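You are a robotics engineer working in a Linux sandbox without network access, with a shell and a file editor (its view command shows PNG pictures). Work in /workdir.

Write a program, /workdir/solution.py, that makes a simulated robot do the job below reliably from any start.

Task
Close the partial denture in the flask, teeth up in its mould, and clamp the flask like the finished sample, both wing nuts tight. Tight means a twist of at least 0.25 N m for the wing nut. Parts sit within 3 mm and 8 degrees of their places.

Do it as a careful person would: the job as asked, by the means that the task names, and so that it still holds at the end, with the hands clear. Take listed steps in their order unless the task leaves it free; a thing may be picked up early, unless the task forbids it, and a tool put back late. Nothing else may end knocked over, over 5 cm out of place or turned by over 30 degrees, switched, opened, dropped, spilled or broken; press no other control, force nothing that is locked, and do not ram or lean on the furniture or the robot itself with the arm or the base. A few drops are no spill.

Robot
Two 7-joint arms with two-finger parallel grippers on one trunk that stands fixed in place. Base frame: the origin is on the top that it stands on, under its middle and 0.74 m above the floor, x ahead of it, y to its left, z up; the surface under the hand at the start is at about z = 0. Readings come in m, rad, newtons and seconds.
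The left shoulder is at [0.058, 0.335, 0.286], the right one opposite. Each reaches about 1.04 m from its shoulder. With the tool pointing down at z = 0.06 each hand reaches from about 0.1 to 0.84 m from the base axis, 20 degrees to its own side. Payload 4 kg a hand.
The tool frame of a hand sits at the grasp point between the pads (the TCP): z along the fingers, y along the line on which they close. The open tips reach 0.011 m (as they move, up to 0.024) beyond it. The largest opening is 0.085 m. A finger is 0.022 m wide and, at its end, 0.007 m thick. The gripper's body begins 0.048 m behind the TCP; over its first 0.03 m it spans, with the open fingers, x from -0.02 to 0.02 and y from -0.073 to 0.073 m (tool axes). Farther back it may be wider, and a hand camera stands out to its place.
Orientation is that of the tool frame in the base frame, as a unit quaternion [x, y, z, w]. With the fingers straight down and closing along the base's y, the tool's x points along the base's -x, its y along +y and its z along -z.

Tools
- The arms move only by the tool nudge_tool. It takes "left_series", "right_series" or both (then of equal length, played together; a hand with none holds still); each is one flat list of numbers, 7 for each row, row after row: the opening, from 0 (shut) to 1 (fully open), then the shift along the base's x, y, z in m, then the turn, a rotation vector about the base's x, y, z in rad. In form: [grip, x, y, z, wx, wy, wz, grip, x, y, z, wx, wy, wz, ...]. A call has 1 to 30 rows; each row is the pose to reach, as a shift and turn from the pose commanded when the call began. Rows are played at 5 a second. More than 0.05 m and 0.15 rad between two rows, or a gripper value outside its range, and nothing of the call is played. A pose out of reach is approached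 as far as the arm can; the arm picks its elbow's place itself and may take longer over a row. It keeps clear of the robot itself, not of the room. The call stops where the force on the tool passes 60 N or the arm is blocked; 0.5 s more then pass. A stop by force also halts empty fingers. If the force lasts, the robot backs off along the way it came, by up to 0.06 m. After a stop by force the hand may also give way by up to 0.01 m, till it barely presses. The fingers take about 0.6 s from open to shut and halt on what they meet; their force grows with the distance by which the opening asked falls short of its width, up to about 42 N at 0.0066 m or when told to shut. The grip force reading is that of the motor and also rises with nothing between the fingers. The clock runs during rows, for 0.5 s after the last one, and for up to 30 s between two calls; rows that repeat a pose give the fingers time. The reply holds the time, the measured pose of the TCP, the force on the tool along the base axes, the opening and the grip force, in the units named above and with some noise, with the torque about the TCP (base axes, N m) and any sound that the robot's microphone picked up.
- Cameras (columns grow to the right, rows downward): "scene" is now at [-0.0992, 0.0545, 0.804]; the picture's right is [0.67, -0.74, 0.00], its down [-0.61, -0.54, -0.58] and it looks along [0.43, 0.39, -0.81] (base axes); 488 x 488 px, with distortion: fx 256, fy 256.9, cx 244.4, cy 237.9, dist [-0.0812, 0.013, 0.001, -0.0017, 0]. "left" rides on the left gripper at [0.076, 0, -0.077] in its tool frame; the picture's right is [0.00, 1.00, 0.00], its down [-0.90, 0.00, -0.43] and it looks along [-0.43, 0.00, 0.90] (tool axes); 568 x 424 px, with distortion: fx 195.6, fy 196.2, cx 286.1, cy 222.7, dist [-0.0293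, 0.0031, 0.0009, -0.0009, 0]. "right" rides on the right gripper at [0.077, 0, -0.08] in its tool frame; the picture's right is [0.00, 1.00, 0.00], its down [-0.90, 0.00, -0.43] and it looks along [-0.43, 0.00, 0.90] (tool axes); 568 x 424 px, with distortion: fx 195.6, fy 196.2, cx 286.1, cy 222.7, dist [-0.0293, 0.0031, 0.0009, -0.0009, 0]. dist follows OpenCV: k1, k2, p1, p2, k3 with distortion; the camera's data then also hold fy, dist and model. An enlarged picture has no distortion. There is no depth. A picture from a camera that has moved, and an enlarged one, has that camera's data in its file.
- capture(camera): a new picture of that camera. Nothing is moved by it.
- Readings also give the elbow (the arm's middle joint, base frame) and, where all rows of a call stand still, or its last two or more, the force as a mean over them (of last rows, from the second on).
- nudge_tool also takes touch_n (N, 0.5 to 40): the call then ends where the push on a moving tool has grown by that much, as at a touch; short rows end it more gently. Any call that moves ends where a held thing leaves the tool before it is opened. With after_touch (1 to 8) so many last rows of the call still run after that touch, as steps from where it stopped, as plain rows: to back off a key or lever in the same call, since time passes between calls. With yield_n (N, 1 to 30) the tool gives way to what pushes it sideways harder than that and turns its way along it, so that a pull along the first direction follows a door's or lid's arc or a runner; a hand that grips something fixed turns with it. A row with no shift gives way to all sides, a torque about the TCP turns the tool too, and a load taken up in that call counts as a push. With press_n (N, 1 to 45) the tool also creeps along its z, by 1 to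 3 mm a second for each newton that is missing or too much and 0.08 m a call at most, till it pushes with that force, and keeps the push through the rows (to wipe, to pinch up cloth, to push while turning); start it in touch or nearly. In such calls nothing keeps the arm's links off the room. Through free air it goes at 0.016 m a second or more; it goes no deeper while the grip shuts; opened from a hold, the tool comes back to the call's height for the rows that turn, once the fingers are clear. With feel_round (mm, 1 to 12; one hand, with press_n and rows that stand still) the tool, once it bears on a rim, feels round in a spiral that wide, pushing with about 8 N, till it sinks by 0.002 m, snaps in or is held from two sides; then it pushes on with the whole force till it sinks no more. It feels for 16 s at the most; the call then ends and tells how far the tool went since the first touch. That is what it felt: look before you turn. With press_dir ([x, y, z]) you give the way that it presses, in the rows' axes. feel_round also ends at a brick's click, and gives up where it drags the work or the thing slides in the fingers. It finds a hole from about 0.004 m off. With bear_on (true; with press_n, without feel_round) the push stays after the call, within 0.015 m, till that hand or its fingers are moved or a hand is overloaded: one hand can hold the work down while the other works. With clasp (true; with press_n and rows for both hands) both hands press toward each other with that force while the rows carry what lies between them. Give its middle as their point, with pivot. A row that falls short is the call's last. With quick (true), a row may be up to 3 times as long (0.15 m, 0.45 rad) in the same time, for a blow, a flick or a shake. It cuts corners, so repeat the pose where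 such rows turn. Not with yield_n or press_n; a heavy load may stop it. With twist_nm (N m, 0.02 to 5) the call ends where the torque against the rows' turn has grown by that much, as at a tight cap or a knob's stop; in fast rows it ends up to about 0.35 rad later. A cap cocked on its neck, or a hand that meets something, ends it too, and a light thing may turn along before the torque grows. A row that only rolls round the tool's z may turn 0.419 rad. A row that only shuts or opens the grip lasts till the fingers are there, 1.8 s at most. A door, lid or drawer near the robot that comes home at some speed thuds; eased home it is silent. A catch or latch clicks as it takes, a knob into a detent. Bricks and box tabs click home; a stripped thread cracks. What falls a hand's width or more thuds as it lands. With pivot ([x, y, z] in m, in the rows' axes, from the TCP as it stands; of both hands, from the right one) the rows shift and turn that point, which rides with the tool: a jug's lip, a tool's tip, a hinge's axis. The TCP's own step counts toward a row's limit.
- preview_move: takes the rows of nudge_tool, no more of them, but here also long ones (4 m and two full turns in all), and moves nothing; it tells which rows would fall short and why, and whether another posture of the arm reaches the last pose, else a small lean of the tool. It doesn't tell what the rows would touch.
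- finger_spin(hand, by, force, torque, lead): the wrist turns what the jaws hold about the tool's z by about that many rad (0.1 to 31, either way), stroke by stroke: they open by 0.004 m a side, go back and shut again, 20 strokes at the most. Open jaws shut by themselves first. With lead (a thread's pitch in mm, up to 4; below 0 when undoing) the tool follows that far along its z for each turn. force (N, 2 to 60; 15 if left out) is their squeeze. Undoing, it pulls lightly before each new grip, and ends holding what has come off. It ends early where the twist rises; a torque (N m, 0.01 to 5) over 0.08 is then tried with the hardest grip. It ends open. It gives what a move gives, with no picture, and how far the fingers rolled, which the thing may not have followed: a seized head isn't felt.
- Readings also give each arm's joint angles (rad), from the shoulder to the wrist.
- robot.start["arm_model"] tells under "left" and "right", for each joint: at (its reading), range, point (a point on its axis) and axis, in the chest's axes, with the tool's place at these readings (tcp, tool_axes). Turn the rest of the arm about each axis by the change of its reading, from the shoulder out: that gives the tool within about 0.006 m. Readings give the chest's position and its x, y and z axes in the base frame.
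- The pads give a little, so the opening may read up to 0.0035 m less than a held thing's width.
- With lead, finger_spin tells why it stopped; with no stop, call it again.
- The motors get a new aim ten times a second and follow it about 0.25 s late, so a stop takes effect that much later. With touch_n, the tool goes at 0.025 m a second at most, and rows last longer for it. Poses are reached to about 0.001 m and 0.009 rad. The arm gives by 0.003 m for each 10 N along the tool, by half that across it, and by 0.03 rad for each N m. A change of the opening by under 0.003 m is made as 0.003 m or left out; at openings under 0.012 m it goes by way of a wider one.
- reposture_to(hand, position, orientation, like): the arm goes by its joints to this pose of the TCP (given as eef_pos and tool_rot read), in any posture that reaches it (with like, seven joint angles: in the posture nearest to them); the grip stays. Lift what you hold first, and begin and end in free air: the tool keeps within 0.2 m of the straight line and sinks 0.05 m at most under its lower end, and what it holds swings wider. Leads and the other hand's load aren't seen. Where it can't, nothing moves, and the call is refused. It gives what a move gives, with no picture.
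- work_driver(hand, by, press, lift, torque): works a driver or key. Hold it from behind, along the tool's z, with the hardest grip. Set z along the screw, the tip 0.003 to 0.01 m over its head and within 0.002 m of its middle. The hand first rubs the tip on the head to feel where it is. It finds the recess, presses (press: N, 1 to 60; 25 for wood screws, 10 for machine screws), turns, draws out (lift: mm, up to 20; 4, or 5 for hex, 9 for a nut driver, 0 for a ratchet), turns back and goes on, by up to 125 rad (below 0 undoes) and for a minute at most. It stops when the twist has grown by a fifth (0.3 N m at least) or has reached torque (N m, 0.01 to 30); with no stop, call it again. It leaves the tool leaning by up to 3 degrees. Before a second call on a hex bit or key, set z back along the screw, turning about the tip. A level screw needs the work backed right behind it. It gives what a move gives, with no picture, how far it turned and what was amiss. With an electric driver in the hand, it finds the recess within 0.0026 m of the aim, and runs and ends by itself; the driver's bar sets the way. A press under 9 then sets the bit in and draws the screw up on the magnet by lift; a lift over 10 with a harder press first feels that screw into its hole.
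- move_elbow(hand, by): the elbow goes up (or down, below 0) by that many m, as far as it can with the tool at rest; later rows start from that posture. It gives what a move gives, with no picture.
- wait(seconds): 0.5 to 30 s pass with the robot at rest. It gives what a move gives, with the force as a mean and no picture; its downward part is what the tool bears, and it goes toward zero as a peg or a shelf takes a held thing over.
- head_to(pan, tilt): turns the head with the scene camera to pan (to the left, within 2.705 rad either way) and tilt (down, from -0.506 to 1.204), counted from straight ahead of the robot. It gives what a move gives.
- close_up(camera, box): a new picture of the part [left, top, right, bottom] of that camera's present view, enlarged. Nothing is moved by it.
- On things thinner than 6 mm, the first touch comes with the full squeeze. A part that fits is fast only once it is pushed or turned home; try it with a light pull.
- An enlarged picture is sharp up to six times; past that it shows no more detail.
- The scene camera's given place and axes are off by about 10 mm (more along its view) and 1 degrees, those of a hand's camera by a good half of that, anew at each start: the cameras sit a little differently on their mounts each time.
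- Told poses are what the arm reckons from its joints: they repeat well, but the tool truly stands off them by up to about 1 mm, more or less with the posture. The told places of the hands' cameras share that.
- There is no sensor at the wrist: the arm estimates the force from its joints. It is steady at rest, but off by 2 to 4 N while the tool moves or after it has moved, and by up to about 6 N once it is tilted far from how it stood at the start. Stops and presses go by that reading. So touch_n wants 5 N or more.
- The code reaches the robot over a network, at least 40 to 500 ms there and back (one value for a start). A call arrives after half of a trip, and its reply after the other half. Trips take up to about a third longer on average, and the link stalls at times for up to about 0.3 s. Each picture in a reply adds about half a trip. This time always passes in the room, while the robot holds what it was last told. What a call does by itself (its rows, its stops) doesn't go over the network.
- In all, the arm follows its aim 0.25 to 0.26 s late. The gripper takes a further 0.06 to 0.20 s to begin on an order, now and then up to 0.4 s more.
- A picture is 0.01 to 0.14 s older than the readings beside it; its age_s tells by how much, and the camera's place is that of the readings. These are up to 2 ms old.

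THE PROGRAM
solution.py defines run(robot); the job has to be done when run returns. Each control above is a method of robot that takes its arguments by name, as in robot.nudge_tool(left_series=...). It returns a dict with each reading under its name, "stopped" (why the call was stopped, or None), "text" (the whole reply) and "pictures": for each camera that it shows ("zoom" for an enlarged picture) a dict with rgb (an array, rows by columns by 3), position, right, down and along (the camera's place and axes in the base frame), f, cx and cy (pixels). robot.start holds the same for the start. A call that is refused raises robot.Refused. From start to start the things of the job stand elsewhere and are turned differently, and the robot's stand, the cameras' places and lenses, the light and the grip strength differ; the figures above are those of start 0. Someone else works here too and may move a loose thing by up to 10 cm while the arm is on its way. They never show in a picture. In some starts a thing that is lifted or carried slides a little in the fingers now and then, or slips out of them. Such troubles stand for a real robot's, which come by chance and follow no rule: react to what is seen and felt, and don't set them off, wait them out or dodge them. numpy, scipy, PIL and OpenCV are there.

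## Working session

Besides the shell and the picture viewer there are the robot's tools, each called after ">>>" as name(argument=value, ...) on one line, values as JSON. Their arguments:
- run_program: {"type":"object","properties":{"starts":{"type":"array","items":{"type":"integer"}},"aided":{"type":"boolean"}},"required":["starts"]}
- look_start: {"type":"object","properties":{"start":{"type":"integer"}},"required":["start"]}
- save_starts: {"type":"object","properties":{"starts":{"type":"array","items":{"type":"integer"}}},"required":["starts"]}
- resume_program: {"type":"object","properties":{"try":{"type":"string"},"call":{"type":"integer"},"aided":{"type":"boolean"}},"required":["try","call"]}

Start 0 reads:
t: 0.0
left_eef_pos: [0.4658, 0.5909, 0.2773]
left_tool_rot: [-0.001, 1.0, 0.0, -0.001]
left_wrist_force: [0.0, 0.0, 0.0]
left_ft_torque: [0.0, 0.0, 0.0]
left_width: 0.0851
left_gripper_force: 0.1
left_joint angles: [-0.305, 0.45, 0.422, 1.401, -0.183, 1.33, -2.409]
left_elbow: [0.236, 0.391, 0.6629]
right_eef_pos: [0.3745, 0.0357, 0.3065]
right_tool_rot: [0.0, 1.0, 0.0, 0.0]
right_wrist_force: [0.0, 0.0, 0.0]
right_ft_torque: [0.0, 0.0, 0.0]
right_width: 0.0851
right_gripper_force: 0.0
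right_joint angles: [0.873, 0.421, 0.023, 1.321, -0.009, 1.398, 2.292]
right_elbow: [0.175, -0.2019, 0.6702]
chest position: [0.0001, -0.0, 0.2858]
chest axes: [[1.0, -0.0002, 0.0], [0.0002, 1.0, 0.0], [0.0, 0.0, 1.0]]
head pan, tilt: [0.731, 0.948]
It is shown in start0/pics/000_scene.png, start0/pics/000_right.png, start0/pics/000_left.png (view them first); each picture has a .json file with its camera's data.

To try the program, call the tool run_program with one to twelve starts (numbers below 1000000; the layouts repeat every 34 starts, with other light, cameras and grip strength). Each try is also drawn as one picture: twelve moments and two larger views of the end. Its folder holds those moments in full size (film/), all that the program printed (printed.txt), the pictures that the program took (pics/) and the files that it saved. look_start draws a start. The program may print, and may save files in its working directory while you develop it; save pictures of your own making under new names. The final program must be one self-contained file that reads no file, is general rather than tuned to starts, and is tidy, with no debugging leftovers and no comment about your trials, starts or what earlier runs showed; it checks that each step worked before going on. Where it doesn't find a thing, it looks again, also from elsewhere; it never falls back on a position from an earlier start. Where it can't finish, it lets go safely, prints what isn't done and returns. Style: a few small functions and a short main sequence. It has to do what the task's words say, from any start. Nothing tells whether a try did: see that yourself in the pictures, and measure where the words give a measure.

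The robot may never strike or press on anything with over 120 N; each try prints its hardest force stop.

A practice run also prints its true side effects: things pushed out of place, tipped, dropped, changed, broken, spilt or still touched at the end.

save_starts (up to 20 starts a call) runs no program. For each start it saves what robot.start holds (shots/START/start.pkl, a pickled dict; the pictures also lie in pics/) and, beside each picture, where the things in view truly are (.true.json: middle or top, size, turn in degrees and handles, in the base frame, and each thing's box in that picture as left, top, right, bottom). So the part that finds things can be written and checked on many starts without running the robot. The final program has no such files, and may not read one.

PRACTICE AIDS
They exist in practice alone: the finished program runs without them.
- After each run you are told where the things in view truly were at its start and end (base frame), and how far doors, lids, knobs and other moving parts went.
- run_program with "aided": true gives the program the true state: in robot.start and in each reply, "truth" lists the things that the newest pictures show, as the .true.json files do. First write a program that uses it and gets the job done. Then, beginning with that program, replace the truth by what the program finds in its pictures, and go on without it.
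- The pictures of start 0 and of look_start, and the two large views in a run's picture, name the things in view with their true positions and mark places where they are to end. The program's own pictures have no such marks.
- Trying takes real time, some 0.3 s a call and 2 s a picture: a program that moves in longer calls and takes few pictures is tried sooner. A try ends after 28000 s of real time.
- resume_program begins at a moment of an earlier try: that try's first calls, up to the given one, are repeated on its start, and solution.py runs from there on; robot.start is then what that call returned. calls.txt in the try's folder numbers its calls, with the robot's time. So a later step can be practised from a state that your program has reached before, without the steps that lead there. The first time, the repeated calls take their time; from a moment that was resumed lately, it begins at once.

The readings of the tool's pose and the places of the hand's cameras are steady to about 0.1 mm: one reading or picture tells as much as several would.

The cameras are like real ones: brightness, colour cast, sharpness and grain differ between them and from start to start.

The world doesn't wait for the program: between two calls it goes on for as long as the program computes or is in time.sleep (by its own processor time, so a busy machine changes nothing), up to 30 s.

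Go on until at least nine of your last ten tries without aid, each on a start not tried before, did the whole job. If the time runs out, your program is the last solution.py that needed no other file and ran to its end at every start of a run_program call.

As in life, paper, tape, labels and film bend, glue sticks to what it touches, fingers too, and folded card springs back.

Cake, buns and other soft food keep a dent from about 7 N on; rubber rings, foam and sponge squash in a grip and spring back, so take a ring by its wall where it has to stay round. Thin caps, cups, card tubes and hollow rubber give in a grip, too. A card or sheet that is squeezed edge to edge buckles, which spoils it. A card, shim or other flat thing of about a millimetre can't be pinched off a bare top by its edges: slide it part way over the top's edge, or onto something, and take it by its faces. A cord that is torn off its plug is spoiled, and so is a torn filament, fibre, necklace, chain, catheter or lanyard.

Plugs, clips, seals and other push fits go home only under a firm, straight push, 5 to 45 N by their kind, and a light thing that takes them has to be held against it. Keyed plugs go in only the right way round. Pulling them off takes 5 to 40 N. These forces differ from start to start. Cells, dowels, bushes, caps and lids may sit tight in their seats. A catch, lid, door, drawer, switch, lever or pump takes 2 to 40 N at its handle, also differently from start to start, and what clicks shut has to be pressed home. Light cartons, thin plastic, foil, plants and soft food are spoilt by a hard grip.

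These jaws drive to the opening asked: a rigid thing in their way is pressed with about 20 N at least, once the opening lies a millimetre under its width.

```bash
cd /workdir; ls -laR . | head -50; cat start0/pics/*.json
```

```text
.:
total 16
drwxr-xr-x  4 agent agent 4096 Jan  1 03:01 .
drwxr-xr-x 22 root  root  4096 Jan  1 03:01 ..
drwxr-xr-x  2 agent agent 4096 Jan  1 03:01 pics
drwxr-xr-x  3 agent agent 4096 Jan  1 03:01 start0

./pics:
total 8
drwxr-xr-x 2 agent agent 4096 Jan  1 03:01 .
drwxr-xr-x 4 agent agent 4096 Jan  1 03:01 ..

./start0:
total 12
drwxr-xr-x 3 agent agent 4096 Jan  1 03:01 .
drwxr-xr-x 4 agent agent 4096 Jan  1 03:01 ..
drwxr-xr-x 2 agent agent 4096 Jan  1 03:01 pics

./start0/pics:
total 984
drwxr-xr-x 2 agent agent   4096 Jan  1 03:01 .
drwxr-xr-x 3 agent agent   4096 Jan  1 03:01 ..
-rw-r--r-- 1 agent agent    275 Jan  1  1970 000_left.json
-rw-r--r-- 1 agent agent 342322 Jan  1  1970 000_left.png
-rw-r--r-- 1 agent agent    274 Jan  1  1970 000_right.json
-rw-r--r-- 1 agent agent 310719 Jan  1  1970 000_right.png
-rw-r--r-- 1 agent agent    274 Jan  1  1970 000_scene.json
-rw-r--r-- 1 agent agent 328116 Jan  1  1970 000_scene.png
{"position": [0.3895, 0.5909, 0.3549], "right": [-0.0003, 1.0, 0.0014], "down": [0.9034, -0.0004, 0.4287], "along": [0.4287, 0.0013, -0.9034], "f": 195.6, "cx": 286.1, "cy": 222.7, "fy": 196.2, "dist": [-0.0293, 0.0031, 0.0009, -0.0009, 0], "model": "radial", "age_s": 0.085}{"position": [0.2966, 0.0359, 0.3855], "right": [0.0007, 1.0, 0.0018], "down": [0.9026, -0.0014, 0.4306], "along": [0.4306, 0.0012, -0.9026], "f": 195.6, "cx": 286.1, "cy": 222.7, "fy": 196.2, "dist": [-0.0293, 0.0031, 0.0009, -0.0009, 0], "model": "radial", "age_s": 0.083}{"position": [-0.0992, 0.0545, 0.804], "right": [0.6672, -0.7449, 0.0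], "down": [-0.6051, -0.542, -0.5832], "along": [0.4344, 0.3891, -0.8124], "f": 256.0, "cx": 244.4, "cy": 237.9, "fy": 256.9, "dist": [-0.0812, 0.013, 0.001, -0.0017, 0], "model": "radial", "age_s": 0.089}
```

View /workdir/start0/pics/000_scene.png

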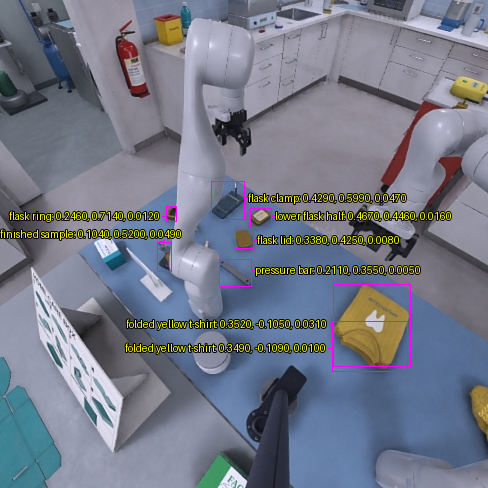

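View /workdir/start0/pics/000_right.png

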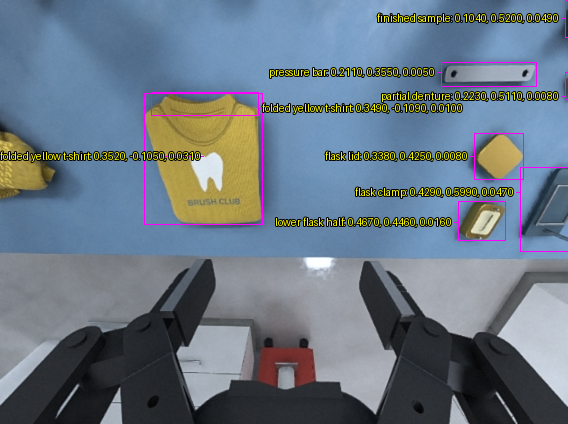

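View /workdir/start0/pics/000_left.png

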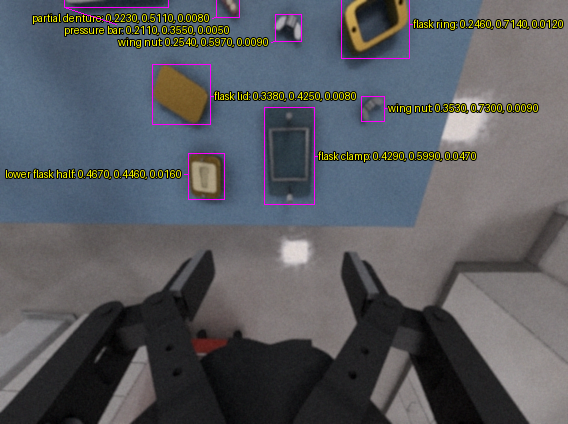

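>>> save_starts(starts=[0,1,2,3,4,5,6,7,8,9,10,11,12,13,14,15,16,17,18,19])

```text
shots/0: start.pkl, pics/000_scene.true.json, pics/000_right.true.json, pics/000_left.true.json
shots/1: start.pkl, pics/000_scene.true.json, pics/000_right.true.json, pics/000_left.true.json
shots/2: start.pkl, pics/000_scene.true.json, pics/000_right.true.json, pics/000_left.true.json
shots/3: start.pkl, pics/000_scene.true.json, pics/000_right.true.json, pics/000_left.true.json
shots/4: start.pkl, pics/000_scene.true.json, pics/000_right.true.json, pics/000_left.true.json
shots/5: start.pkl, pics/000_scene.true.json, pics/000_right.true.json, pics/000_left.true.json
shots/6: start.pkl, pics/000_scene.true.json, pics/000_right.true.json, pics/000_left.true.json
shots/7: start.pkl, pics/000_scene.true.json, pics/000_right.true.json, pics/000_left.true.json
shots/8: start.pkl, pics/000_scene.true.json, pics/000_right.true.json, pics/000_left.true.json
shots/9: start.pkl, pics/000_scene.true.json, pics/000_right.true.json, pics/000_left.true.json
shots/10: start.pkl, pics/000_scene.true.json, pics/000_right.true.json, pics/000_left.true.json
shots/11: start.pkl, pics/000_scene.true.json, pics/000_right.true.json, pics/000_left.true.json
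shots/12: start.pkl, pics/000_scene.true.json, pics/000_right.true.json, pics/000_left.true.json
shots/13: start.pkl, pics/000_scene.true.json, pics/000_right.true.json, pics/000_left.true.json
shots/14: start.pkl, pics/000_scene.true.json, pics/000_right.true.json, pics/000_left.true.json
shots/15: start.pkl, pics/000_scene.true.json, pics/000_right.true.json, pics/000_left.true.json
shots/16: start.pkl, pics/000_scene.true.json, pics/000_right.true.json, pics/000_left.true.json
shots/17: start.pkl, pics/000_scene.true.json, pics/000_right.true.json, pics/000_left.true.json
shots/18: start.pkl, pics/000_scene.true.json, pics/000_right.true.json, pics/000_left.true.json
shots/19: start.pkl, pics/000_scene.true.json, pics/000_right.true.json, pics/000_left.true.json
```

>>> look_start(start=1)

```text
t: 0.0
left_eef_pos: [0.4837, 0.5471, 0.2803]
left_tool_rot: [0.0, 1.0, 0.0, 0.0]
left_wrist_force: [0.0, 0.0, 0.0]
left_ft_torque: [0.0, 0.0, 0.0]
left_width: 0.0852
left_gripper_force: 0.1
left_joint angles: [-0.089, 0.456, 0.607, 1.422, -0.26, 1.344, -2.435]
left_elbow: [0.2471, 0.3531, 0.6621]
right_eef_pos: [0.3763, 0.005, 0.3539]
right_tool_rot: [0.0, 1.0, 0.001, 0.0]
right_wrist_force: [0.0, 0.0, 0.0]
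right_ft_torque: [0.0, 0.0, 0.0]
right_width: 0.0852
right_gripper_force: 0.0
right_joint angles: [0.85, 0.354, 0.061, 1.271, -0.023, 1.517, 2.349]
right_elbow: [0.1609, -0.224, 0.68]
chest position: [-0.0001, 0.0, 0.2858]
chest axes: [[1.0, 0.0, 0.0], [0.0, 1.0, 0.0], [0.0, 0.0, 1.0]]
head pan, tilt: [0.625, 1.059]
pictures: runs/002_start1/pics/000_scene.png, runs/002_start1/pics/000_right.png, runs/002_start1/pics/000_left.png
```

>>> save_starts(starts=[20,21,22,23,24,25,26,27,28,29,30,31,32,33])

```text
shots/20: start.pkl, pics/000_scene.true.json, pics/000_right.true.json, pics/000_left.true.json
shots/21: start.pkl, pics/000_scene.true.json, pics/000_right.true.json, pics/000_left.true.json
shots/22: start.pkl, pics/000_scene.true.json, pics/000_right.true.json, pics/000_left.true.json
shots/23: start.pkl, pics/000_scene.true.json, pics/000_right.true.json, pics/000_left.true.json
shots/24: start.pkl, pics/000_scene.true.json, pics/000_right.true.json, pics/000_left.true.json
shots/25: start.pkl, pics/000_scene.true.json, pics/000_right.true.json, pics/000_left.true.json
shots/26: start.pkl, pics/000_scene.true.json, pics/000_right.true.json, pics/000_left.true.json
shots/27: start.pkl, pics/000_scene.true.json, pics/000_right.true.json, pics/000_left.true.json
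shots/28: start.pkl, pics/000_scene.true.json, pics/000_right.true.json, pics/000_left.true.json
shots/29: start.pkl, pics/000_scene.true.json, pics/000_right.true.json, pics/000_left.true.json
shots/30: start.pkl, pics/000_scene.true.json, pics/000_right.true.json, pics/000_left.true.json
shots/31: start.pkl, pics/000_scene.true.json, pics/000_right.true.json, pics/000_left.true.json
shots/32: start.pkl, pics/000_scene.true.json, pics/000_right.true.json, pics/000_left.true.json
shots/33: start.pkl, pics/000_scene.true.json, pics/000_right.true.json, pics/000_left.true.json
```

```bash
cd /workdir; ls shots/0 shots/0/pics; cat shots/0/pics/000_left.true.json; echo; cat shots/0/pics/000_scene.true.json; python3 -c "
import pickle
d=pickle.load(open('shots/0/start.pkl','rb'))
for k,v in d.items():
    if k=='pictures':
        for c,p in v.items(): print(c,{a:(b if a!='rgb' else b.shape) for a,b in p.items()})
    else: print(k,':',v)
"; nproc; free -g; python3 -V; pip list 2>/dev/null
```

```text
shots/0:
pics
start.pkl

shots/0/pics:
000_left.json
000_left.png
000_left.true.json
000_right.json
000_right.png
000_right.true.json
000_scene.json
000_scene.png
000_scene.true.json
{"time_s": 0.0, "things": [{"name": "flask clamp", "centre": [0.429, 0.599, 0.047], "size": [0.148, 0.08, 0.094], "yaw": 1.0, "tilt": 0, "foot_top_z": [0.0, 0.094], "box": [264, 107, 314, 204]}, {"name": "lower flask half", "centre": [0.467, 0.446, 0.016], "size": [0.078, 0.056, 0.032], "yaw": 173.0, "tilt": 0, "foot_top_z": [0.0, 0.032], "box": [188, 153, 224, 199]}, {"name": "partial denture", "centre": [0.223, 0.511, 0.008], "size": [0.036, 0.015, 0.015], "yaw": -144.0, "tilt": 0, "foot_top_z": [0.0, 0.015], "box": [216, -8, 239, 17]}, {"name": "flask ring", "centre": [0.246, 0.714, 0.012], "size":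 [0.078, 0.056, 0.024], "yaw": -63.0, "tilt": 0, "foot_top_z": [0.0, 0.024], "box": [341, -8, 409, 58]}, {"name": "flask lid", "centre": [0.338, 0.425, 0.008], "size": [0.078, 0.056, 0.015], "yaw": 58.0, "tilt": 0, "foot_top_z": [0.0, 0.015], "box": [152, 64, 210, 124]}, {"name": "pressure bar", "centre": [0.211, 0.355, 0.005], "size": [0.142, 0.022, 0.01], "yaw": 92.0, "tilt": 0, "foot_top_z": [0.0, 0.01], "box": [64, -7, 168, 7]}, {"name": "wing nut", "centre": [0.254, 0.597, 0.009], "size": [0.04, 0.017, 0.021], "yaw": 69.0, "tilt": 90, "foot_top_z": [0.0, 0.017], "box": [275, 14, 301, 41]}, {"name": "wing nut", "centre": [0.353, 0.73, 0.009], "size": [0.04, 0.017, 0.021], "yaw": 139.0, "tilt": 90, "foot_top_z": [0.0, 0.017], "box": [361, 96, 384, 121]}, {"name": "folded yellow t-shirt", "centre": [0.352, -0.105, 0.031], "size": [0.189, 0.229, 0.021], "yaw": 91.0, "tilt": 0, "foot_top_z": [0.018, 0.043]}, {"name": "folded yellow t-shirt", "centre": [0.349, -0.109, 0.01], "size": [0.189, 0.229, 0.021], "yaw": 89.0, "tilt": 0, "foot_top_z": [-0.002, 0.022]}, {"name": "finished sample", "centre": [0.104, 0.52, 0.049], "size": [0.156, 0.08, 0.098], "yaw": 105.0, "tilt": 0, "foot_top_z": [0.0, 0.098]}]}
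{"time_s": 0.0, "things": [{"name": "flask clamp", "centre": [0.429, 0.599, 0.047], "size": [0.148, 0.08, 0.094], "yaw": 1.0, "tilt": 0, "foot_top_z": [0.0, 0.094], "box": [211, 181, 244, 219]}, {"name": "lower flask half", "centre": [0.467, 0.446, 0.016], "size": [0.078, 0.056, 0.032], "yaw": 173.0, "tilt": 0, "foot_top_z": [0.0, 0.032], "box": [250, 208, 271, 227]}, {"name": "partial denture", "centre": [0.223, 0.511, 0.008], "size": [0.036, 0.015, 0.015], "yaw": -144.0, "tilt": 0, "foot_top_z": [0.0, 0.015]}, {"name": "flask ring", "centre": [0.246, 0.714, 0.012], "size": [0.078, 0.056, 0.024], "yaw": -63.0, "tilt": 0, "foot_top_z": [0.0, 0.024], "box": [166, 206, 176, 221]}, {"name": "flask lid", "centre": [0.338, 0.425, 0.008], "size": [0.078, 0.056, 0.015], "yaw": 58.0, "tilt": 0, "foot_top_z": [0.0, 0.015], "box": [235, 229, 253, 248]}, {"name": "pressure bar", "centre": [0.211, 0.355, 0.005], "size": [0.142, 0.022, 0.01], "yaw": 92.0, "tilt": 0, "foot_top_z": [0.0, 0.01], "box": [219, 259, 251, 286]}, {"name": "wing nut", "centre": [0.254, 0.597, 0.009], "size": [0.04, 0.017, 0.021], "yaw": 69.0, "tilt": 90, "foot_top_z": [0.0, 0.017]}, {"name": "wing nut", "centre": [0.353, 0.73, 0.009], "size": [0.04, 0.017, 0.021], "yaw": 139.0, "tilt": 90, "foot_top_z": [0.0, 0.017]}, {"name": "folded yellow t-shirt", "centre": [0.352, -0.105, 0.031], "size": [0.189, 0.229, 0.021], "yaw": 91.0, "tilt": 0, "foot_top_z": [0.018, 0.043], "box": [333, 284, 410, 366]}, {"name": "folded yellow t-shirt", "centre": [0.349, -0.109, 0.01], "size": [0.189, 0.229, 0.021], "yaw": 89.0, "tilt": 0, "foot_top_z": [-0.002, 0.022], "box": [332, 321, 407, 371]}, {"name": "finished sample", "centre": [0.104, 0.52, 0.049], "size": [0.156, 0.08, 0.098], "yaw": 105.0, "tilt": 0, "foot_top_z": [0.0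, 0.098], "box": [157, 242, 171, 271]}]}stopped : None
text : t: 0.0
left_eef_pos: [0.4658, 0.5909, 0.2773]
left_tool_rot: [-0.001, 1.0, 0.0, -0.001]
left_wrist_force: [0.0, 0.0, 0.0]
left_ft_torque: [0.0, 0.0, 0.0]
left_width: 0.0851
left_gripper_force: 0.1
left_joint angles: [-0.305, 0.45, 0.422, 1.401, -0.183, 1.33, -2.409]
left_elbow: [0.236, 0.391, 0.6629]
right_eef_pos: [0.3745, 0.0357, 0.3065]
right_tool_rot: [0.0, 1.0, 0.0, 0.0]
right_wrist_force: [0.0, 0.0, 0.0]
right_ft_torque: [0.0, 0.0, 0.0]
right_width: 0.0851
right_gripper_force: 0.0
right_joint angles: [0.873, 0.421, 0.023, 1.321, -0.009, 1.398, 2.292]
right_elbow: [0.175, -0.2019, 0.6702]
chest position: [0.0001, -0.0, 0.2858]
chest axes: [[1.0, -0.0002, 0.0], [0.0002, 1.0, 0.0], [0.0, 0.0, 1.0]]
head pan, tilt: [0.731, 0.948]
t : 0.0
left_eef_pos : [0.4658, 0.5909, 0.2773]
left_tool_rot : [-0.001, 1.0, 0.0, -0.001]
left_wrist_force : [0.0, 0.0, 0.0]
left_ft_torque : [0.0, 0.0, 0.0]
left_width : 0.0851
left_gripper_force : 0.1
left_joint angles : [-0.305, 0.45, 0.422, 1.401, -0.183, 1.33, -2.409]
left_elbow : [0.236, 0.391, 0.6629]
right_eef_pos : [0.3745, 0.0357, 0.3065]
right_tool_rot : [0.0, 1.0, 0.0, 0.0]
right_wrist_force : [0.0, 0.0, 0.0]
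right_ft_torque : [0.0, 0.0, 0.0]
right_width : 0.0851
right_gripper_force : 0.0
right_joint angles : [0.873, 0.421, 0.023, 1.321, -0.009, 1.398, 2.292]
right_elbow : [0.175, -0.2019, 0.6702]
chest position : [0.0001, -0.0, 0.2858]
chest axes : [[1.0, -0.0002, 0.0], [0.0002, 1.0, 0.0], [0.0, 0.0, 1.0]]
head pan, tilt : [0.731, 0.948]
scene {'position': array([-0.0992,  0.0545,  0.804 ]), 'right': array([ 0.6672, -0.7449,  0.    ]), 'down': array([-0.6051, -0.542 , -0.5832]), 'along': array([ 0.4344,  0.3891, -0.8124]), 'f': 256.0, 'cx': 244.4, 'cy': 237.9, 'fy': 256.9, 'dist': array([-0.0812,  0.013 ,  0.001 , -0.0017,  0.    ]), 'model': 'radial', 'age_s': 0.089, 'rgb': (488, 488, 3)}
right {'position': array([0.2966, 0.0359, 0.3855]), 'right': array([7.0e-04, 1.0e+00, 1.8e-03]), 'down': array([ 0.9026, -0.0014,  0.4306]), 'along': array([ 0.4306,  0.0012, -0.9026]), 'f': 195.6, 'cx': 286.1, 'cy': 222.7, 'fy': 196.2, 'dist': array([-0.0293,  0.0031,  0.0009, -0.0009,  0.    ]), 'model': 'radial', 'age_s': 0.083, 'rgb': (424, 568, 3)}
left {'position': array([0.3895, 0.5909, 0.3549]), 'right': array([-3.0e-04,  1.0e+00,  1.4e-03]), 'down': array([ 9.034e-01, -4.000e-04,  4.287e-01]), 'along': array([ 0.4287,  0.0013, -0.9034]), 'f': 195.6, 'cx': 286.1, 'cy': 222.7, 'fy': 196.2, 'dist': array([-0.0293,  0.0031,  0.0009, -0.0009,  0.    ]), 'model': 'radial', 'age_s': 0.085, 'rgb': (424, 568, 3)}
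arm_model : {'left': {'at': [-0.30456, 0.45099, 0.42289, 1.40098, -0.18361, 1.32977, -2.4089], 'range': [[-3.05433, 3.05433], [-2.19911, 2.19911], [-3.05433, 3.05433], [0.03491, 2.53073], [-3.05433, 3.05433], [-2.04204, 2.04204], [-3.05433, 3.05433]], 'point': [[0.06, 0.33, -0.1283], [0.0584, 0.3351, 0.0], [0.144, 0.3687, 0.1894], [0.2354, 0.3914, 0.3776], [0.3896, 0.5221, 0.3265], [0.4661, 0.5909, 0.3011], [0.4659, 0.5909, 0.1336]], 'axis': [[0.0, 0.0, -1.0], [-0.2999, 0.954, 0.0], [0.4158, 0.1307, 0.9], [-0.6258, 0.7592, 0.1789], [0.7206, 0.6506, -0.2396], [-0.6698, 0.7425, 0.0016], [-0.0018, 0.0005, -1.0]], 'slides': [False, False, False, False, False, False, False], 'tcp': [0.4656, 0.5909, -0.0084], 'tool_axes': [[-1.0, -0.0013, 0.0018], [-0.0013, 1.0, 0.0005], [-0.0018, 0.0005, -1.0]]}, 'right': {'at': [0.87179, 0.42132, 0.02251, 1.32174, -0.00942, 1.39766, 2.29197], 'range': [[-3.05433, 3.05433], [-2.19911, 2.19911], [-3.05433, 3.05433], [0.03491, 2.53073], [-3.05433, 3.05433], [-2.04204, 2.04204], [-3.05433, 3.05433]], 'point': [[0.06, -0.33, -0.1283], [0.0641, -0.3335, 0.0], [0.1244, -0.2717, 0.192], [0.1749, -0.2016, 0.3839], [0.3057, -0.0432, 0.3481], [0.3745, 0.0353, 0.33], [0.3744, 0.0355, 0.1625]], 'axis': [[0.0, 0.0, 1.0], [-0.7655, 0.6434, 0.0], [-0.2632, -0.3131, -0.9125], [-0.7521, 0.659, -0.0092], [-0.6504, -0.74, 0.1714], [-0.7511, 0.6602, 0.0001], [-0.0004, -0.0007, 1.0]], 'slides': [False, False, False, False, False, False, False], 'tcp': [0.3745, 0.0356, 0.0205], 'tool_axes': [[-1.0, 0.0, -0.0004], [0.0, 1.0, 0.0007], [0.0004, 0.0007, -1.0]]}}
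2
               total        used        free      shared  buff/cache   available
Mem:               3           0           3           0           0           3
Swap:              0           0           0
Python 3.13.15
```

```bash
cd /workdir; mkdir -p dev; cat > dev/layouts.py <<'E'
import json,pickle,glob,numpy as np
for s in range(34):
    T={}
    seen=[]
    for c in ['scene','left','right']:
        for t in json.load(open(f'shots/{s}/pics/000_{c}.true.json'))['things']:
            key=(t['name'],tuple(t['centre']))
            if key not in seen:
                seen.append(key); T[key]=t
    d=pickle.load(open(f'shots/{s}/start.pkl','rb'))
    print('---',s,d['left_eef_pos'],d['right_eef_pos'],d['head pan, tilt'])
    for k,t in T.items():
        print('   ',t['name'],t['centre'],t['size'],t['yaw'],t['tilt'],t['foot_top_z'], {a:b for a,b in t.items() if a not in('name','centre','size','yaw','tilt','foot_top_z','box')} or '')
E
python3 dev/layouts.py > dev/layouts.txt; head -150 dev/layouts.txt; python3 -c "
import cv2,scipy,numpy,PIL;print(cv2.__version__,scipy.__version__,numpy.__version__,PIL.__version__)"; python3 -c "import matplotlib" ; python3 -c "import torch"; python3 -c "import sklearn"; which gcc g++ cc
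```

```text
--- 0 [0.4658, 0.5909, 0.2773] [0.3745, 0.0357, 0.3065] [0.731, 0.948]
    flask clamp [0.429, 0.599, 0.047] [0.148, 0.08, 0.094] 1.0 0 [0.0, 0.094] 
    lower flask half [0.467, 0.446, 0.016] [0.078, 0.056, 0.032] 173.0 0 [0.0, 0.032] 
    partial denture [0.223, 0.511, 0.008] [0.036, 0.015, 0.015] -144.0 0 [0.0, 0.015] 
    flask ring [0.246, 0.714, 0.012] [0.078, 0.056, 0.024] -63.0 0 [0.0, 0.024] 
    flask lid [0.338, 0.425, 0.008] [0.078, 0.056, 0.015] 58.0 0 [0.0, 0.015] 
    pressure bar [0.211, 0.355, 0.005] [0.142, 0.022, 0.01] 92.0 0 [0.0, 0.01] 
    wing nut [0.254, 0.597, 0.009] [0.04, 0.017, 0.021] 69.0 90 [0.0, 0.017] 
    wing nut [0.353, 0.73, 0.009] [0.04, 0.017, 0.021] 139.0 90 [0.0, 0.017] 
    folded yellow t-shirt [0.352, -0.105, 0.031] [0.189, 0.229, 0.021] 91.0 0 [0.018, 0.043] 
    folded yellow t-shirt [0.349, -0.109, 0.01] [0.189, 0.229, 0.021] 89.0 0 [-0.002, 0.022] 
    finished sample [0.104, 0.52, 0.049] [0.156, 0.08, 0.098] 105.0 0 [0.0, 0.098] 
--- 1 [0.4837, 0.5471, 0.2803] [0.3763, 0.005, 0.3539] [0.625, 1.059]
    flask clamp [0.52, 0.403, 0.047] [0.148, 0.08, 0.094] -89.0 0 [0.0, 0.094] 
    lower flask half [0.456, 0.187, 0.016] [0.078, 0.056, 0.032] -72.0 0 [0.0, 0.032] 
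    partial denture [0.413, 0.732, 0.008] [0.036, 0.015, 0.015] 143.0 0 [0.0, 0.015] 
    flask ring [0.329, 0.524, 0.012] [0.078, 0.056, 0.024] -170.0 0 [0.0, 0.024] 
    flask lid [0.185, 0.286, 0.008] [0.078, 0.056, 0.015] -74.0 0 [0.0, 0.015] 
    pressure bar [0.295, 0.35, 0.005] [0.142, 0.022, 0.01] 117.0 0 [0.0, 0.01] 
    wing nut [0.397, 0.364, 0.009] [0.04, 0.017, 0.021] 63.0 90 [0.0, 0.017] 
    wing nut [0.449, 0.65, 0.009] [0.04, 0.017, 0.021] 21.0 90 [0.0, 0.017] 
    folded yellow t-shirt [0.402, -0.155, 0.031] [0.189, 0.229, 0.021] 91.0 0 [0.018, 0.043] 
    folded yellow t-shirt [0.399, -0.159, 0.01] [0.189, 0.229, 0.021] 89.0 0 [-0.002, 0.022] 
    finished sample [0.154, 0.47, 0.049] [0.156, 0.08, 0.098] 105.0 0 [0.0, 0.098] 
--- 2 [0.4716, 0.5085, 0.2908] [0.4522, 0.0839, 0.25] [0.415, 1.037]
    flask clamp [0.449, 0.626, 0.047] [0.148, 0.08, 0.094] 101.0 0 [0.0, 0.094] 
    lower flask half [0.482, 0.28, 0.016] [0.078, 0.056, 0.032] -41.0 0 [0.0, 0.032] 
    partial denture [0.247, 0.594, 0.008] [0.036, 0.015, 0.015] 112.0 0 [0.0, 0.015] 
    flask ring [0.383, 0.404, 0.012] [0.078, 0.056, 0.024] -125.0 0 [0.0, 0.024] 
    flask lid [0.356, 0.295, 0.008] [0.078, 0.056, 0.015] -29.0 0 [0.0, 0.015] 
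    pressure bar [0.241, 0.318, 0.005] [0.142, 0.022, 0.01] 76.0 0 [0.0, 0.01] 
    wing nut [0.385, 0.505, 0.009] [0.04, 0.017, 0.021] -19.0 90 [0.0, 0.017] 
    wing nut [0.47, 0.487, 0.009] [0.04, 0.017, 0.021] -131.0 90 [0.0, 0.017] 
    folded yellow t-shirt [0.352, -0.105, 0.031] [0.189, 0.229, 0.021] 91.0 0 [0.018, 0.043] 
    folded yellow t-shirt [0.349, -0.109, 0.01] [0.189, 0.229, 0.021] 89.0 0 [-0.002, 0.022] 
    finished sample [0.104, 0.52, 0.049] [0.156, 0.08, 0.098] 105.0 0 [0.0, 0.098] 
--- 3 [0.4027, 0.4802, 0.3701] [0.376, 0.0158, 0.3669] [0.859, 0.791]
    flask clamp [0.318, 0.403, 0.047] [0.148, 0.08, 0.094] -15.0 0 [0.0, 0.094] 
    lower flask half [0.368, 0.531, 0.016] [0.078, 0.056, 0.032] -92.0 0 [0.0, 0.032] 
    partial denture [0.342, 0.648, 0.008] [0.036, 0.015, 0.015] 2.0 0 [0.0, 0.015] 
    flask ring [0.261, 0.704, 0.012] [0.078, 0.056, 0.024] -132.0 0 [0.0, 0.024] 
    flask lid [0.459, 0.386, 0.008] [0.078, 0.056, 0.015] -77.0 0 [0.0, 0.015] 
    pressure bar [0.187, 0.381, 0.005] [0.142, 0.022, 0.01] 90.0 0 [0.0, 0.01] 
    wing nut [0.438, 0.714, 0.009] [0.04, 0.017, 0.021] -59.0 90 [0.0, 0.017] 
    wing nut [0.163, 0.668, 0.009] [0.04, 0.017, 0.021] 120.0 90 [0.0, 0.017] 
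    folded yellow t-shirt [0.302, -0.055, 0.031] [0.189, 0.229, 0.021] 91.0 0 [0.018, 0.043] 
    folded yellow t-shirt [0.299, -0.059, 0.01] [0.189, 0.229, 0.021] 89.0 0 [-0.002, 0.022] 
--- 4 [0.4015, 0.5522, 0.2982] [0.3754, 0.0287, 0.2491] [0.709, 0.782]
    flask clamp [0.364, 0.5, 0.047] [0.148, 0.08, 0.094] 90.0 0 [0.0, 0.094] 
    lower flask half [0.407, 0.652, 0.016] [0.078, 0.056, 0.032] -6.0 0 [0.0, 0.032] 
    partial denture [0.442, 0.47, 0.008] [0.036, 0.015, 0.015] 159.0 0 [0.0, 0.015] 
    flask ring [0.275, 0.664, 0.012] [0.078, 0.056, 0.024] 45.0 0 [0.0, 0.024] 
    flask lid [0.467, 0.384, 0.008] [0.078, 0.056, 0.015] 25.0 0 [0.0, 0.015] 
    pressure bar [0.276, 0.366, 0.005] [0.142, 0.022, 0.01] 85.0 0 [0.0, 0.01] 
    wing nut [0.258, 0.538, 0.009] [0.04, 0.017, 0.021] -18.0 90 [0.0, 0.017] 
    wing nut [0.34, 0.358, 0.009] [0.04, 0.017, 0.021] -148.0 90 [0.0, 0.017] 
    folded yellow t-shirt [0.352, -0.105, 0.031] [0.189, 0.229, 0.021] 91.0 0 [0.018, 0.043] 
    folded yellow t-shirt [0.349, -0.109, 0.01] [0.189, 0.229, 0.021] 89.0 0 [-0.002, 0.022] 
    finished sample [0.104, 0.52, 0.049] [0.156, 0.08, 0.098] 105.0 0 [0.0, 0.098] 
--- 5 [0.1678, 0.6625, 0.3254] [0.3742, 0.0378, 0.3558] [0.942, 1.077]
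    flask clamp [0.426, 0.554, 0.047] [0.148, 0.08, 0.094] 92.0 0 [0.0, 0.094] 
    lower flask half [0.319, 0.548, 0.016] [0.078, 0.056, 0.032] -104.0 0 [0.0, 0.032] 
    partial denture [0.253, 0.639, 0.008] [0.036, 0.015, 0.015] 155.0 0 [0.0, 0.015] 
    flask ring [0.179, 0.664, 0.012] [0.078, 0.056, 0.024] 83.0 0 [0.0, 0.024] 
    flask lid [0.45, 0.405, 0.008] [0.078, 0.056, 0.015] 74.0 0 [0.0, 0.015] 
    pressure bar [0.278, 0.313, 0.005] [0.142, 0.022, 0.01] 67.0 0 [0.0, 0.01] 
    wing nut [0.528, 0.441, 0.009] [0.04, 0.017, 0.021] -174.0 90 [0.0, 0.017] 
    wing nut [0.403, 0.824, 0.009] [0.04, 0.017, 0.021] 46.0 90 [0.0, 0.017] 
    finished sample [0.104, 0.52, 0.049] [0.156, 0.08, 0.098] 105.0 0 [0.0, 0.098] 
    sample sign [-0.011, 0.52, 0.081] [0.16, 0.05, 0.162] 90.0 0 [0.0, 0.162] 
    folded yellow t-shirt [0.352, -0.105, 0.031] [0.189, 0.229, 0.021] 91.0 0 [0.018, 0.043] 
    gauze box [-0.046, 0.74, 0.03] [0.11, 0.06, 0.06] 81.0 0 [0.0, 0.06] 
    folded yellow t-shirt [0.349, -0.109, 0.01] [0.189, 0.229, 0.021] 89.0 0 [-0.002, 0.022] 
--- 6 [0.3973, 0.4875, 0.2916] [0.3758, 0.0197, 0.3613] [0.956, 1.054]
    flask clamp [0.423, 0.483, 0.047] [0.148, 0.08, 0.094] 83.0 0 [0.0, 0.094] 
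    lower flask half [0.446, 0.309, 0.016] [0.078, 0.056, 0.032] 18.0 0 [0.0, 0.032] 
    partial denture [0.497, 0.697, 0.008] [0.036, 0.015, 0.015] -89.0 0 [0.0, 0.015] 
    flask ring [0.286, 0.585, 0.012] [0.078, 0.056, 0.024] 111.0 0 [0.0, 0.024] 
    flask lid [0.201, 0.312, 0.008] [0.078, 0.056, 0.015] 111.0 0 [0.0, 0.015] 
    pressure bar [0.281, 0.316, 0.005] [0.142, 0.022, 0.01] 91.0 0 [0.0, 0.01] 
    wing nut [0.524, 0.585, 0.009] [0.04, 0.017, 0.021] 116.0 90 [0.0, 0.017] 
    wing nut [0.525, 0.455, 0.009] [0.04, 0.017, 0.021] -3.0 90 [0.0, 0.017] 
    finished sample [0.154, 0.47, 0.049] [0.156, 0.08, 0.098] 105.0 0 [0.0, 0.098] 
    folded yellow t-shirt [0.402, -0.155, 0.031] [0.189, 0.229, 0.021] 91.0 0 [0.018, 0.043] 
    folded yellow t-shirt [0.399, -0.159, 0.01] [0.189, 0.229, 0.021] 89.0 0 [-0.002, 0.022] 
    sample sign [0.039, 0.47, 0.081] [0.16, 0.05, 0.162] 90.0 0 [0.0, 0.162] 
--- 7 [0.4243, 0.4603, 0.3601] [0.3759, 0.0148, 0.3554] [0.538, 0.866]
    flask clamp [0.37, 0.39, 0.047] [0.148, 0.08, 0.094] 86.0 0 [0.0, 0.094] 
    lower flask half [0.504, 0.294, 0.016] [0.078, 0.056, 0.032] 6.0 0 [0.0, 0.032] 
    partial denture [0.524, 0.674, 0.008] [0.036, 0.015, 0.015] -92.0 0 [0.0, 0.015] 
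    flask ring [0.294, 0.788, 0.012] [0.078, 0.056, 0.024] -1.0 0 [0.0, 0.024] 
    flask lid [0.444, 0.549, 0.008] [0.078, 0.056, 0.015] 52.0 0 [0.0, 0.015] 
    pressure bar [0.229, 0.485, 0.005] [0.142, 0.022, 0.01] 121.0 0 [0.0, 0.01] 
    wing nut [0.378, 0.669, 0.009] [0.04, 0.017, 0.021] -109.0 90 [0.0, 0.017] 
    wing nut [0.469, 0.453, 0.009] [0.04, 0.017, 0.021] -17.0 90 [0.0, 0.017] 
    folded yellow t-shirt [0.352, -0.105, 0.031] [0.189, 0.229, 0.021] 91.0 0 [0.018, 0.043] 
    folded yellow t-shirt [0.349, -0.109, 0.01] [0.189, 0.229, 0.021] 89.0 0 [-0.002, 0.022] 
--- 8 [0.5382, -0.0701, 0.2859] [0.3679, -0.4793, 0.3294] [-0.731, 1.201]
    flask clamp [0.226, -0.392, 0.047] [0.148, 0.08, 0.094] -17.0 0 [0.0, 0.094] 
    lower flask half [0.036, -0.192, 0.016] [0.078, 0.056, 0.032] -96.0 0 [0.0, 0.032] 
    partial denture [0.241, -0.573, 0.008] [0.036, 0.015, 0.015] 138.0 0 [0.0, 0.015] 
    flask ring [0.325, -0.275, 0.012] [0.078, 0.056, 0.024] 66.0 0 [0.0, 0.024] 
    flask lid [0.199, -0.237, 0.008] [0.078, 0.056, 0.015] 42.0 0 [0.0, 0.015] 
    pressure bar [0.247, -0.133, 0.005] [0.142, 0.022, 0.01] -43.0 0 [0.0, 0.01] 
    wing nut [0.348, -0.608, 0.009] [0.04, 0.017, 0.021] 49.0 90 [0.0, 0.017] 
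    wing nut [0.417, -0.387, 0.009] [0.04, 0.017, 0.021] -13.0 90 [0.0, 0.017] 
    sample sign [0.517, -0.077, 0.081] [0.16, 0.05, 0.162] -45.0 0 [0.0, 0.162] 
    finished sample [0.436, -0.158, 0.049] [0.156, 0.08, 0.098] -30.0 0 [0.0, 0.098] 
    gauze box [0.697, -0.208, 0.03] [0.11, 0.06, 0.06] -54.0 0 [0.0, 0.06] 
    pumice tub [0.315, 0.16, 0.05] [0.1, 0.1, 0.1] -25.0 0 [0.0, 0.1] 
--- 9 [0.5355, -0.0915, 0.2849] [0.3552, -0.544, 0.3559] [-0.417, 1.075]
    flask clamp [0.423, -0.396, 0.047] [0.148, 0.08, 0.094] 1.0 0 [0.0, 0.094] 
    lower flask half [0.223, -0.029, 0.016] [0.078, 0.056, 0.032] 103.0 0 [0.0, 0.032] 
    partial denture [0.4, -0.629, 0.008] [0.036, 0.015, 0.015] -155.0 0 [0.0, 0.015] 
    flask ring [0.253, -0.435, 0.012] [0.078, 0.056, 0.024] 36.0 0 [0.0, 0.024] 
    flask lid [0.34, -0.261, 0.008] [0.078, 0.056, 0.015] 130.0 0 [0.0, 0.015] 
    pressure bar [0.141, -0.141, 0.005] [0.142, 0.022, 0.01] -65.0 0 [0.0, 0.01] 
    wing nut [0.309, -0.514, 0.009] [0.04, 0.017, 0.021] -78.0 90 [0.0, 0.017] 
    wing nut [0.178, -0.31, 0.009] [0.04, 0.017, 0.021] 111.0 90 [0.0, 0.017] 
    sample sign [0.517, -0.077, 0.081] [0.16, 0.05, 0.162] -45.0 0 [0.0, 0.162] 
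    finished sample [0.436, -0.158, 0.049] [0.156, 0.08, 0.098] -30.0 0 [0.0, 0.098] 
    gauze box [0.697, -0.208, 0.03] [0.11, 0.06, 0.06] -54.0 0 [0.0, 0.06] 
    pumice tub [0.315, 0.16, 0.05] [0.1, 0.1, 0.1] -25.0 0 [0.0, 0.1] 
--- 10 [0.4389, 0.457, 0.3246] [0.3762, 0.015, 0.3054] [0.611, 0.791]
    flask clamp [0.284, 0.552, 0.047] [0.148, 0.08, 0.094] -143.0 0 [0.0, 0.094] 
    lower flask half [0.504, 0.569, 0.016] [0.078, 0.056, 0.032] -22.0 0 [0.0, 0.032] 
    partial denture [0.172, 0.67, 0.008] [0.036, 0.015, 0.015] 59.0 0 [0.0, 0.015] 
    flask ring [0.409, 0.748, 0.012] [0.078, 0.056, 0.024] -148.0 0 [0.0, 0.024] 
    flask lid [0.474, 0.306, 0.008] [0.078, 0.056, 0.015] -76.0 0 [0.0, 0.015] 
    pressure bar [0.332, 0.37, 0.005] [0.142, 0.022, 0.01] 96.0 0 [0.0, 0.01] 
    wing nut [0.407, 0.492, 0.009] [0.04, 0.017, 0.021] 135.0 90 [0.0, 0.017] 
    wing nut [0.498, 0.723, 0.009] [0.04, 0.017, 0.021] -19.0 90 [0.0, 0.017] 
    folded yellow t-shirt [0.352, -0.105, 0.031] [0.189, 0.229, 0.021] 91.0 0 [0.018, 0.043] 
    folded yellow t-shirt [0.349, -0.109, 0.01] [0.189, 0.229, 0.021] 89.0 0 [-0.002, 0.022] 
    finished sample [0.104, 0.52, 0.049] [0.156, 0.08, 0.098] 105.0 0 [0.0, 0.098] 
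--- 11 [0.3796, 0.4704, 0.372] [0.3763, 0.0052, 0.3592] [0.625, 0.813]
    flask clamp [0.457, 0.628, 0.047] [0.148, 0.08, 0.094] -158.0 0 [0.0, 0.094] 
    lower flask half [0.515, 0.279, 0.016] [0.078, 0.056, 0.032] 166.0 0 [0.0, 0.032] 
    partial denture [0.201, 0.579, 0.008] [0.036, 0.015, 0.015] -138.0 0 [0.0, 0.015] 
    flask ring [0.292, 0.689, 0.012] [0.078, 0.056, 0.024] 55.0 0 [0.0, 0.024] 
    flask lid [0.371, 0.306, 0.008] [0.078, 0.056, 0.015] -77.0 0 [0.0, 0.015] 
    pressure bar [0.333, 0.437, 0.005] [0.142, 0.022, 0.01] 62.0 0 [0.0, 0.01] 
    wing nut [0.454, 0.769, 0.009] [0.04, 0.017, 0.021] 26.0 90 [0.0, 0.017] 
    wing nut [0.528, 0.417, 0.009] [0.04, 0.017, 0.021] 84.0 90 [0.0, 0.017] 
    folded yellow t-shirt [0.352, -0.105, 0.031] [0.189, 0.229, 0.021] 91.0 0 [0.018, 0.043] 
    folded yellow t-shirt [0.349, -0.109, 0.01] [0.189, 0.229, 0.021] 89.0 0 [-0.002, 0.022] 
    finished sample [0.104, 0.52, 0.049] [0.156, 0.08, 0.098] 105.0 0 [0.0, 0.098] 
--- 12 [0.4199, 0.4657, 0.35] [0.3726, 0.0514, 0.296] [0.763, 0.951]
    flask clamp [0.347, 0.722, 0.047] [0.148, 0.08, 0.094] -138.0 0 [0.0, 0.094] 
    lower flask half [0.428, 0.242, 0.016] [0.078, 0.056, 0.032] 123.0 0 [0.0, 0.032] 
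4.12.0 1.16.1 2.3.5 12.3.0Traceback (most recent call last):
  File "<string>", line 1, in <module>
    import matplotlib
ModuleNotFoundError: No module named 'matplotlib'
Traceback (most recent call last):
  File "<string>", line 1, in <module>
    import torch
ModuleNotFoundError: No module named 'torch'
Traceback (most recent call last):
  File "<string>", line 1, in <module>
    import sklearn
ModuleNotFoundError: No module named 'sklearn'
which: no gcc in (/usr/local/sbin:/usr/local/bin:/usr/sbin:/usr/bin:/sbin:/bin)
which: no g++ in (/usr/local/sbin:/usr/local/bin:/usr/sbin:/usr/bin:/sbin:/bin)
which: no cc in (/usr/local/sbin:/usr/local/bin:/usr/sbin:/usr/bin:/sbin:/bin)
```

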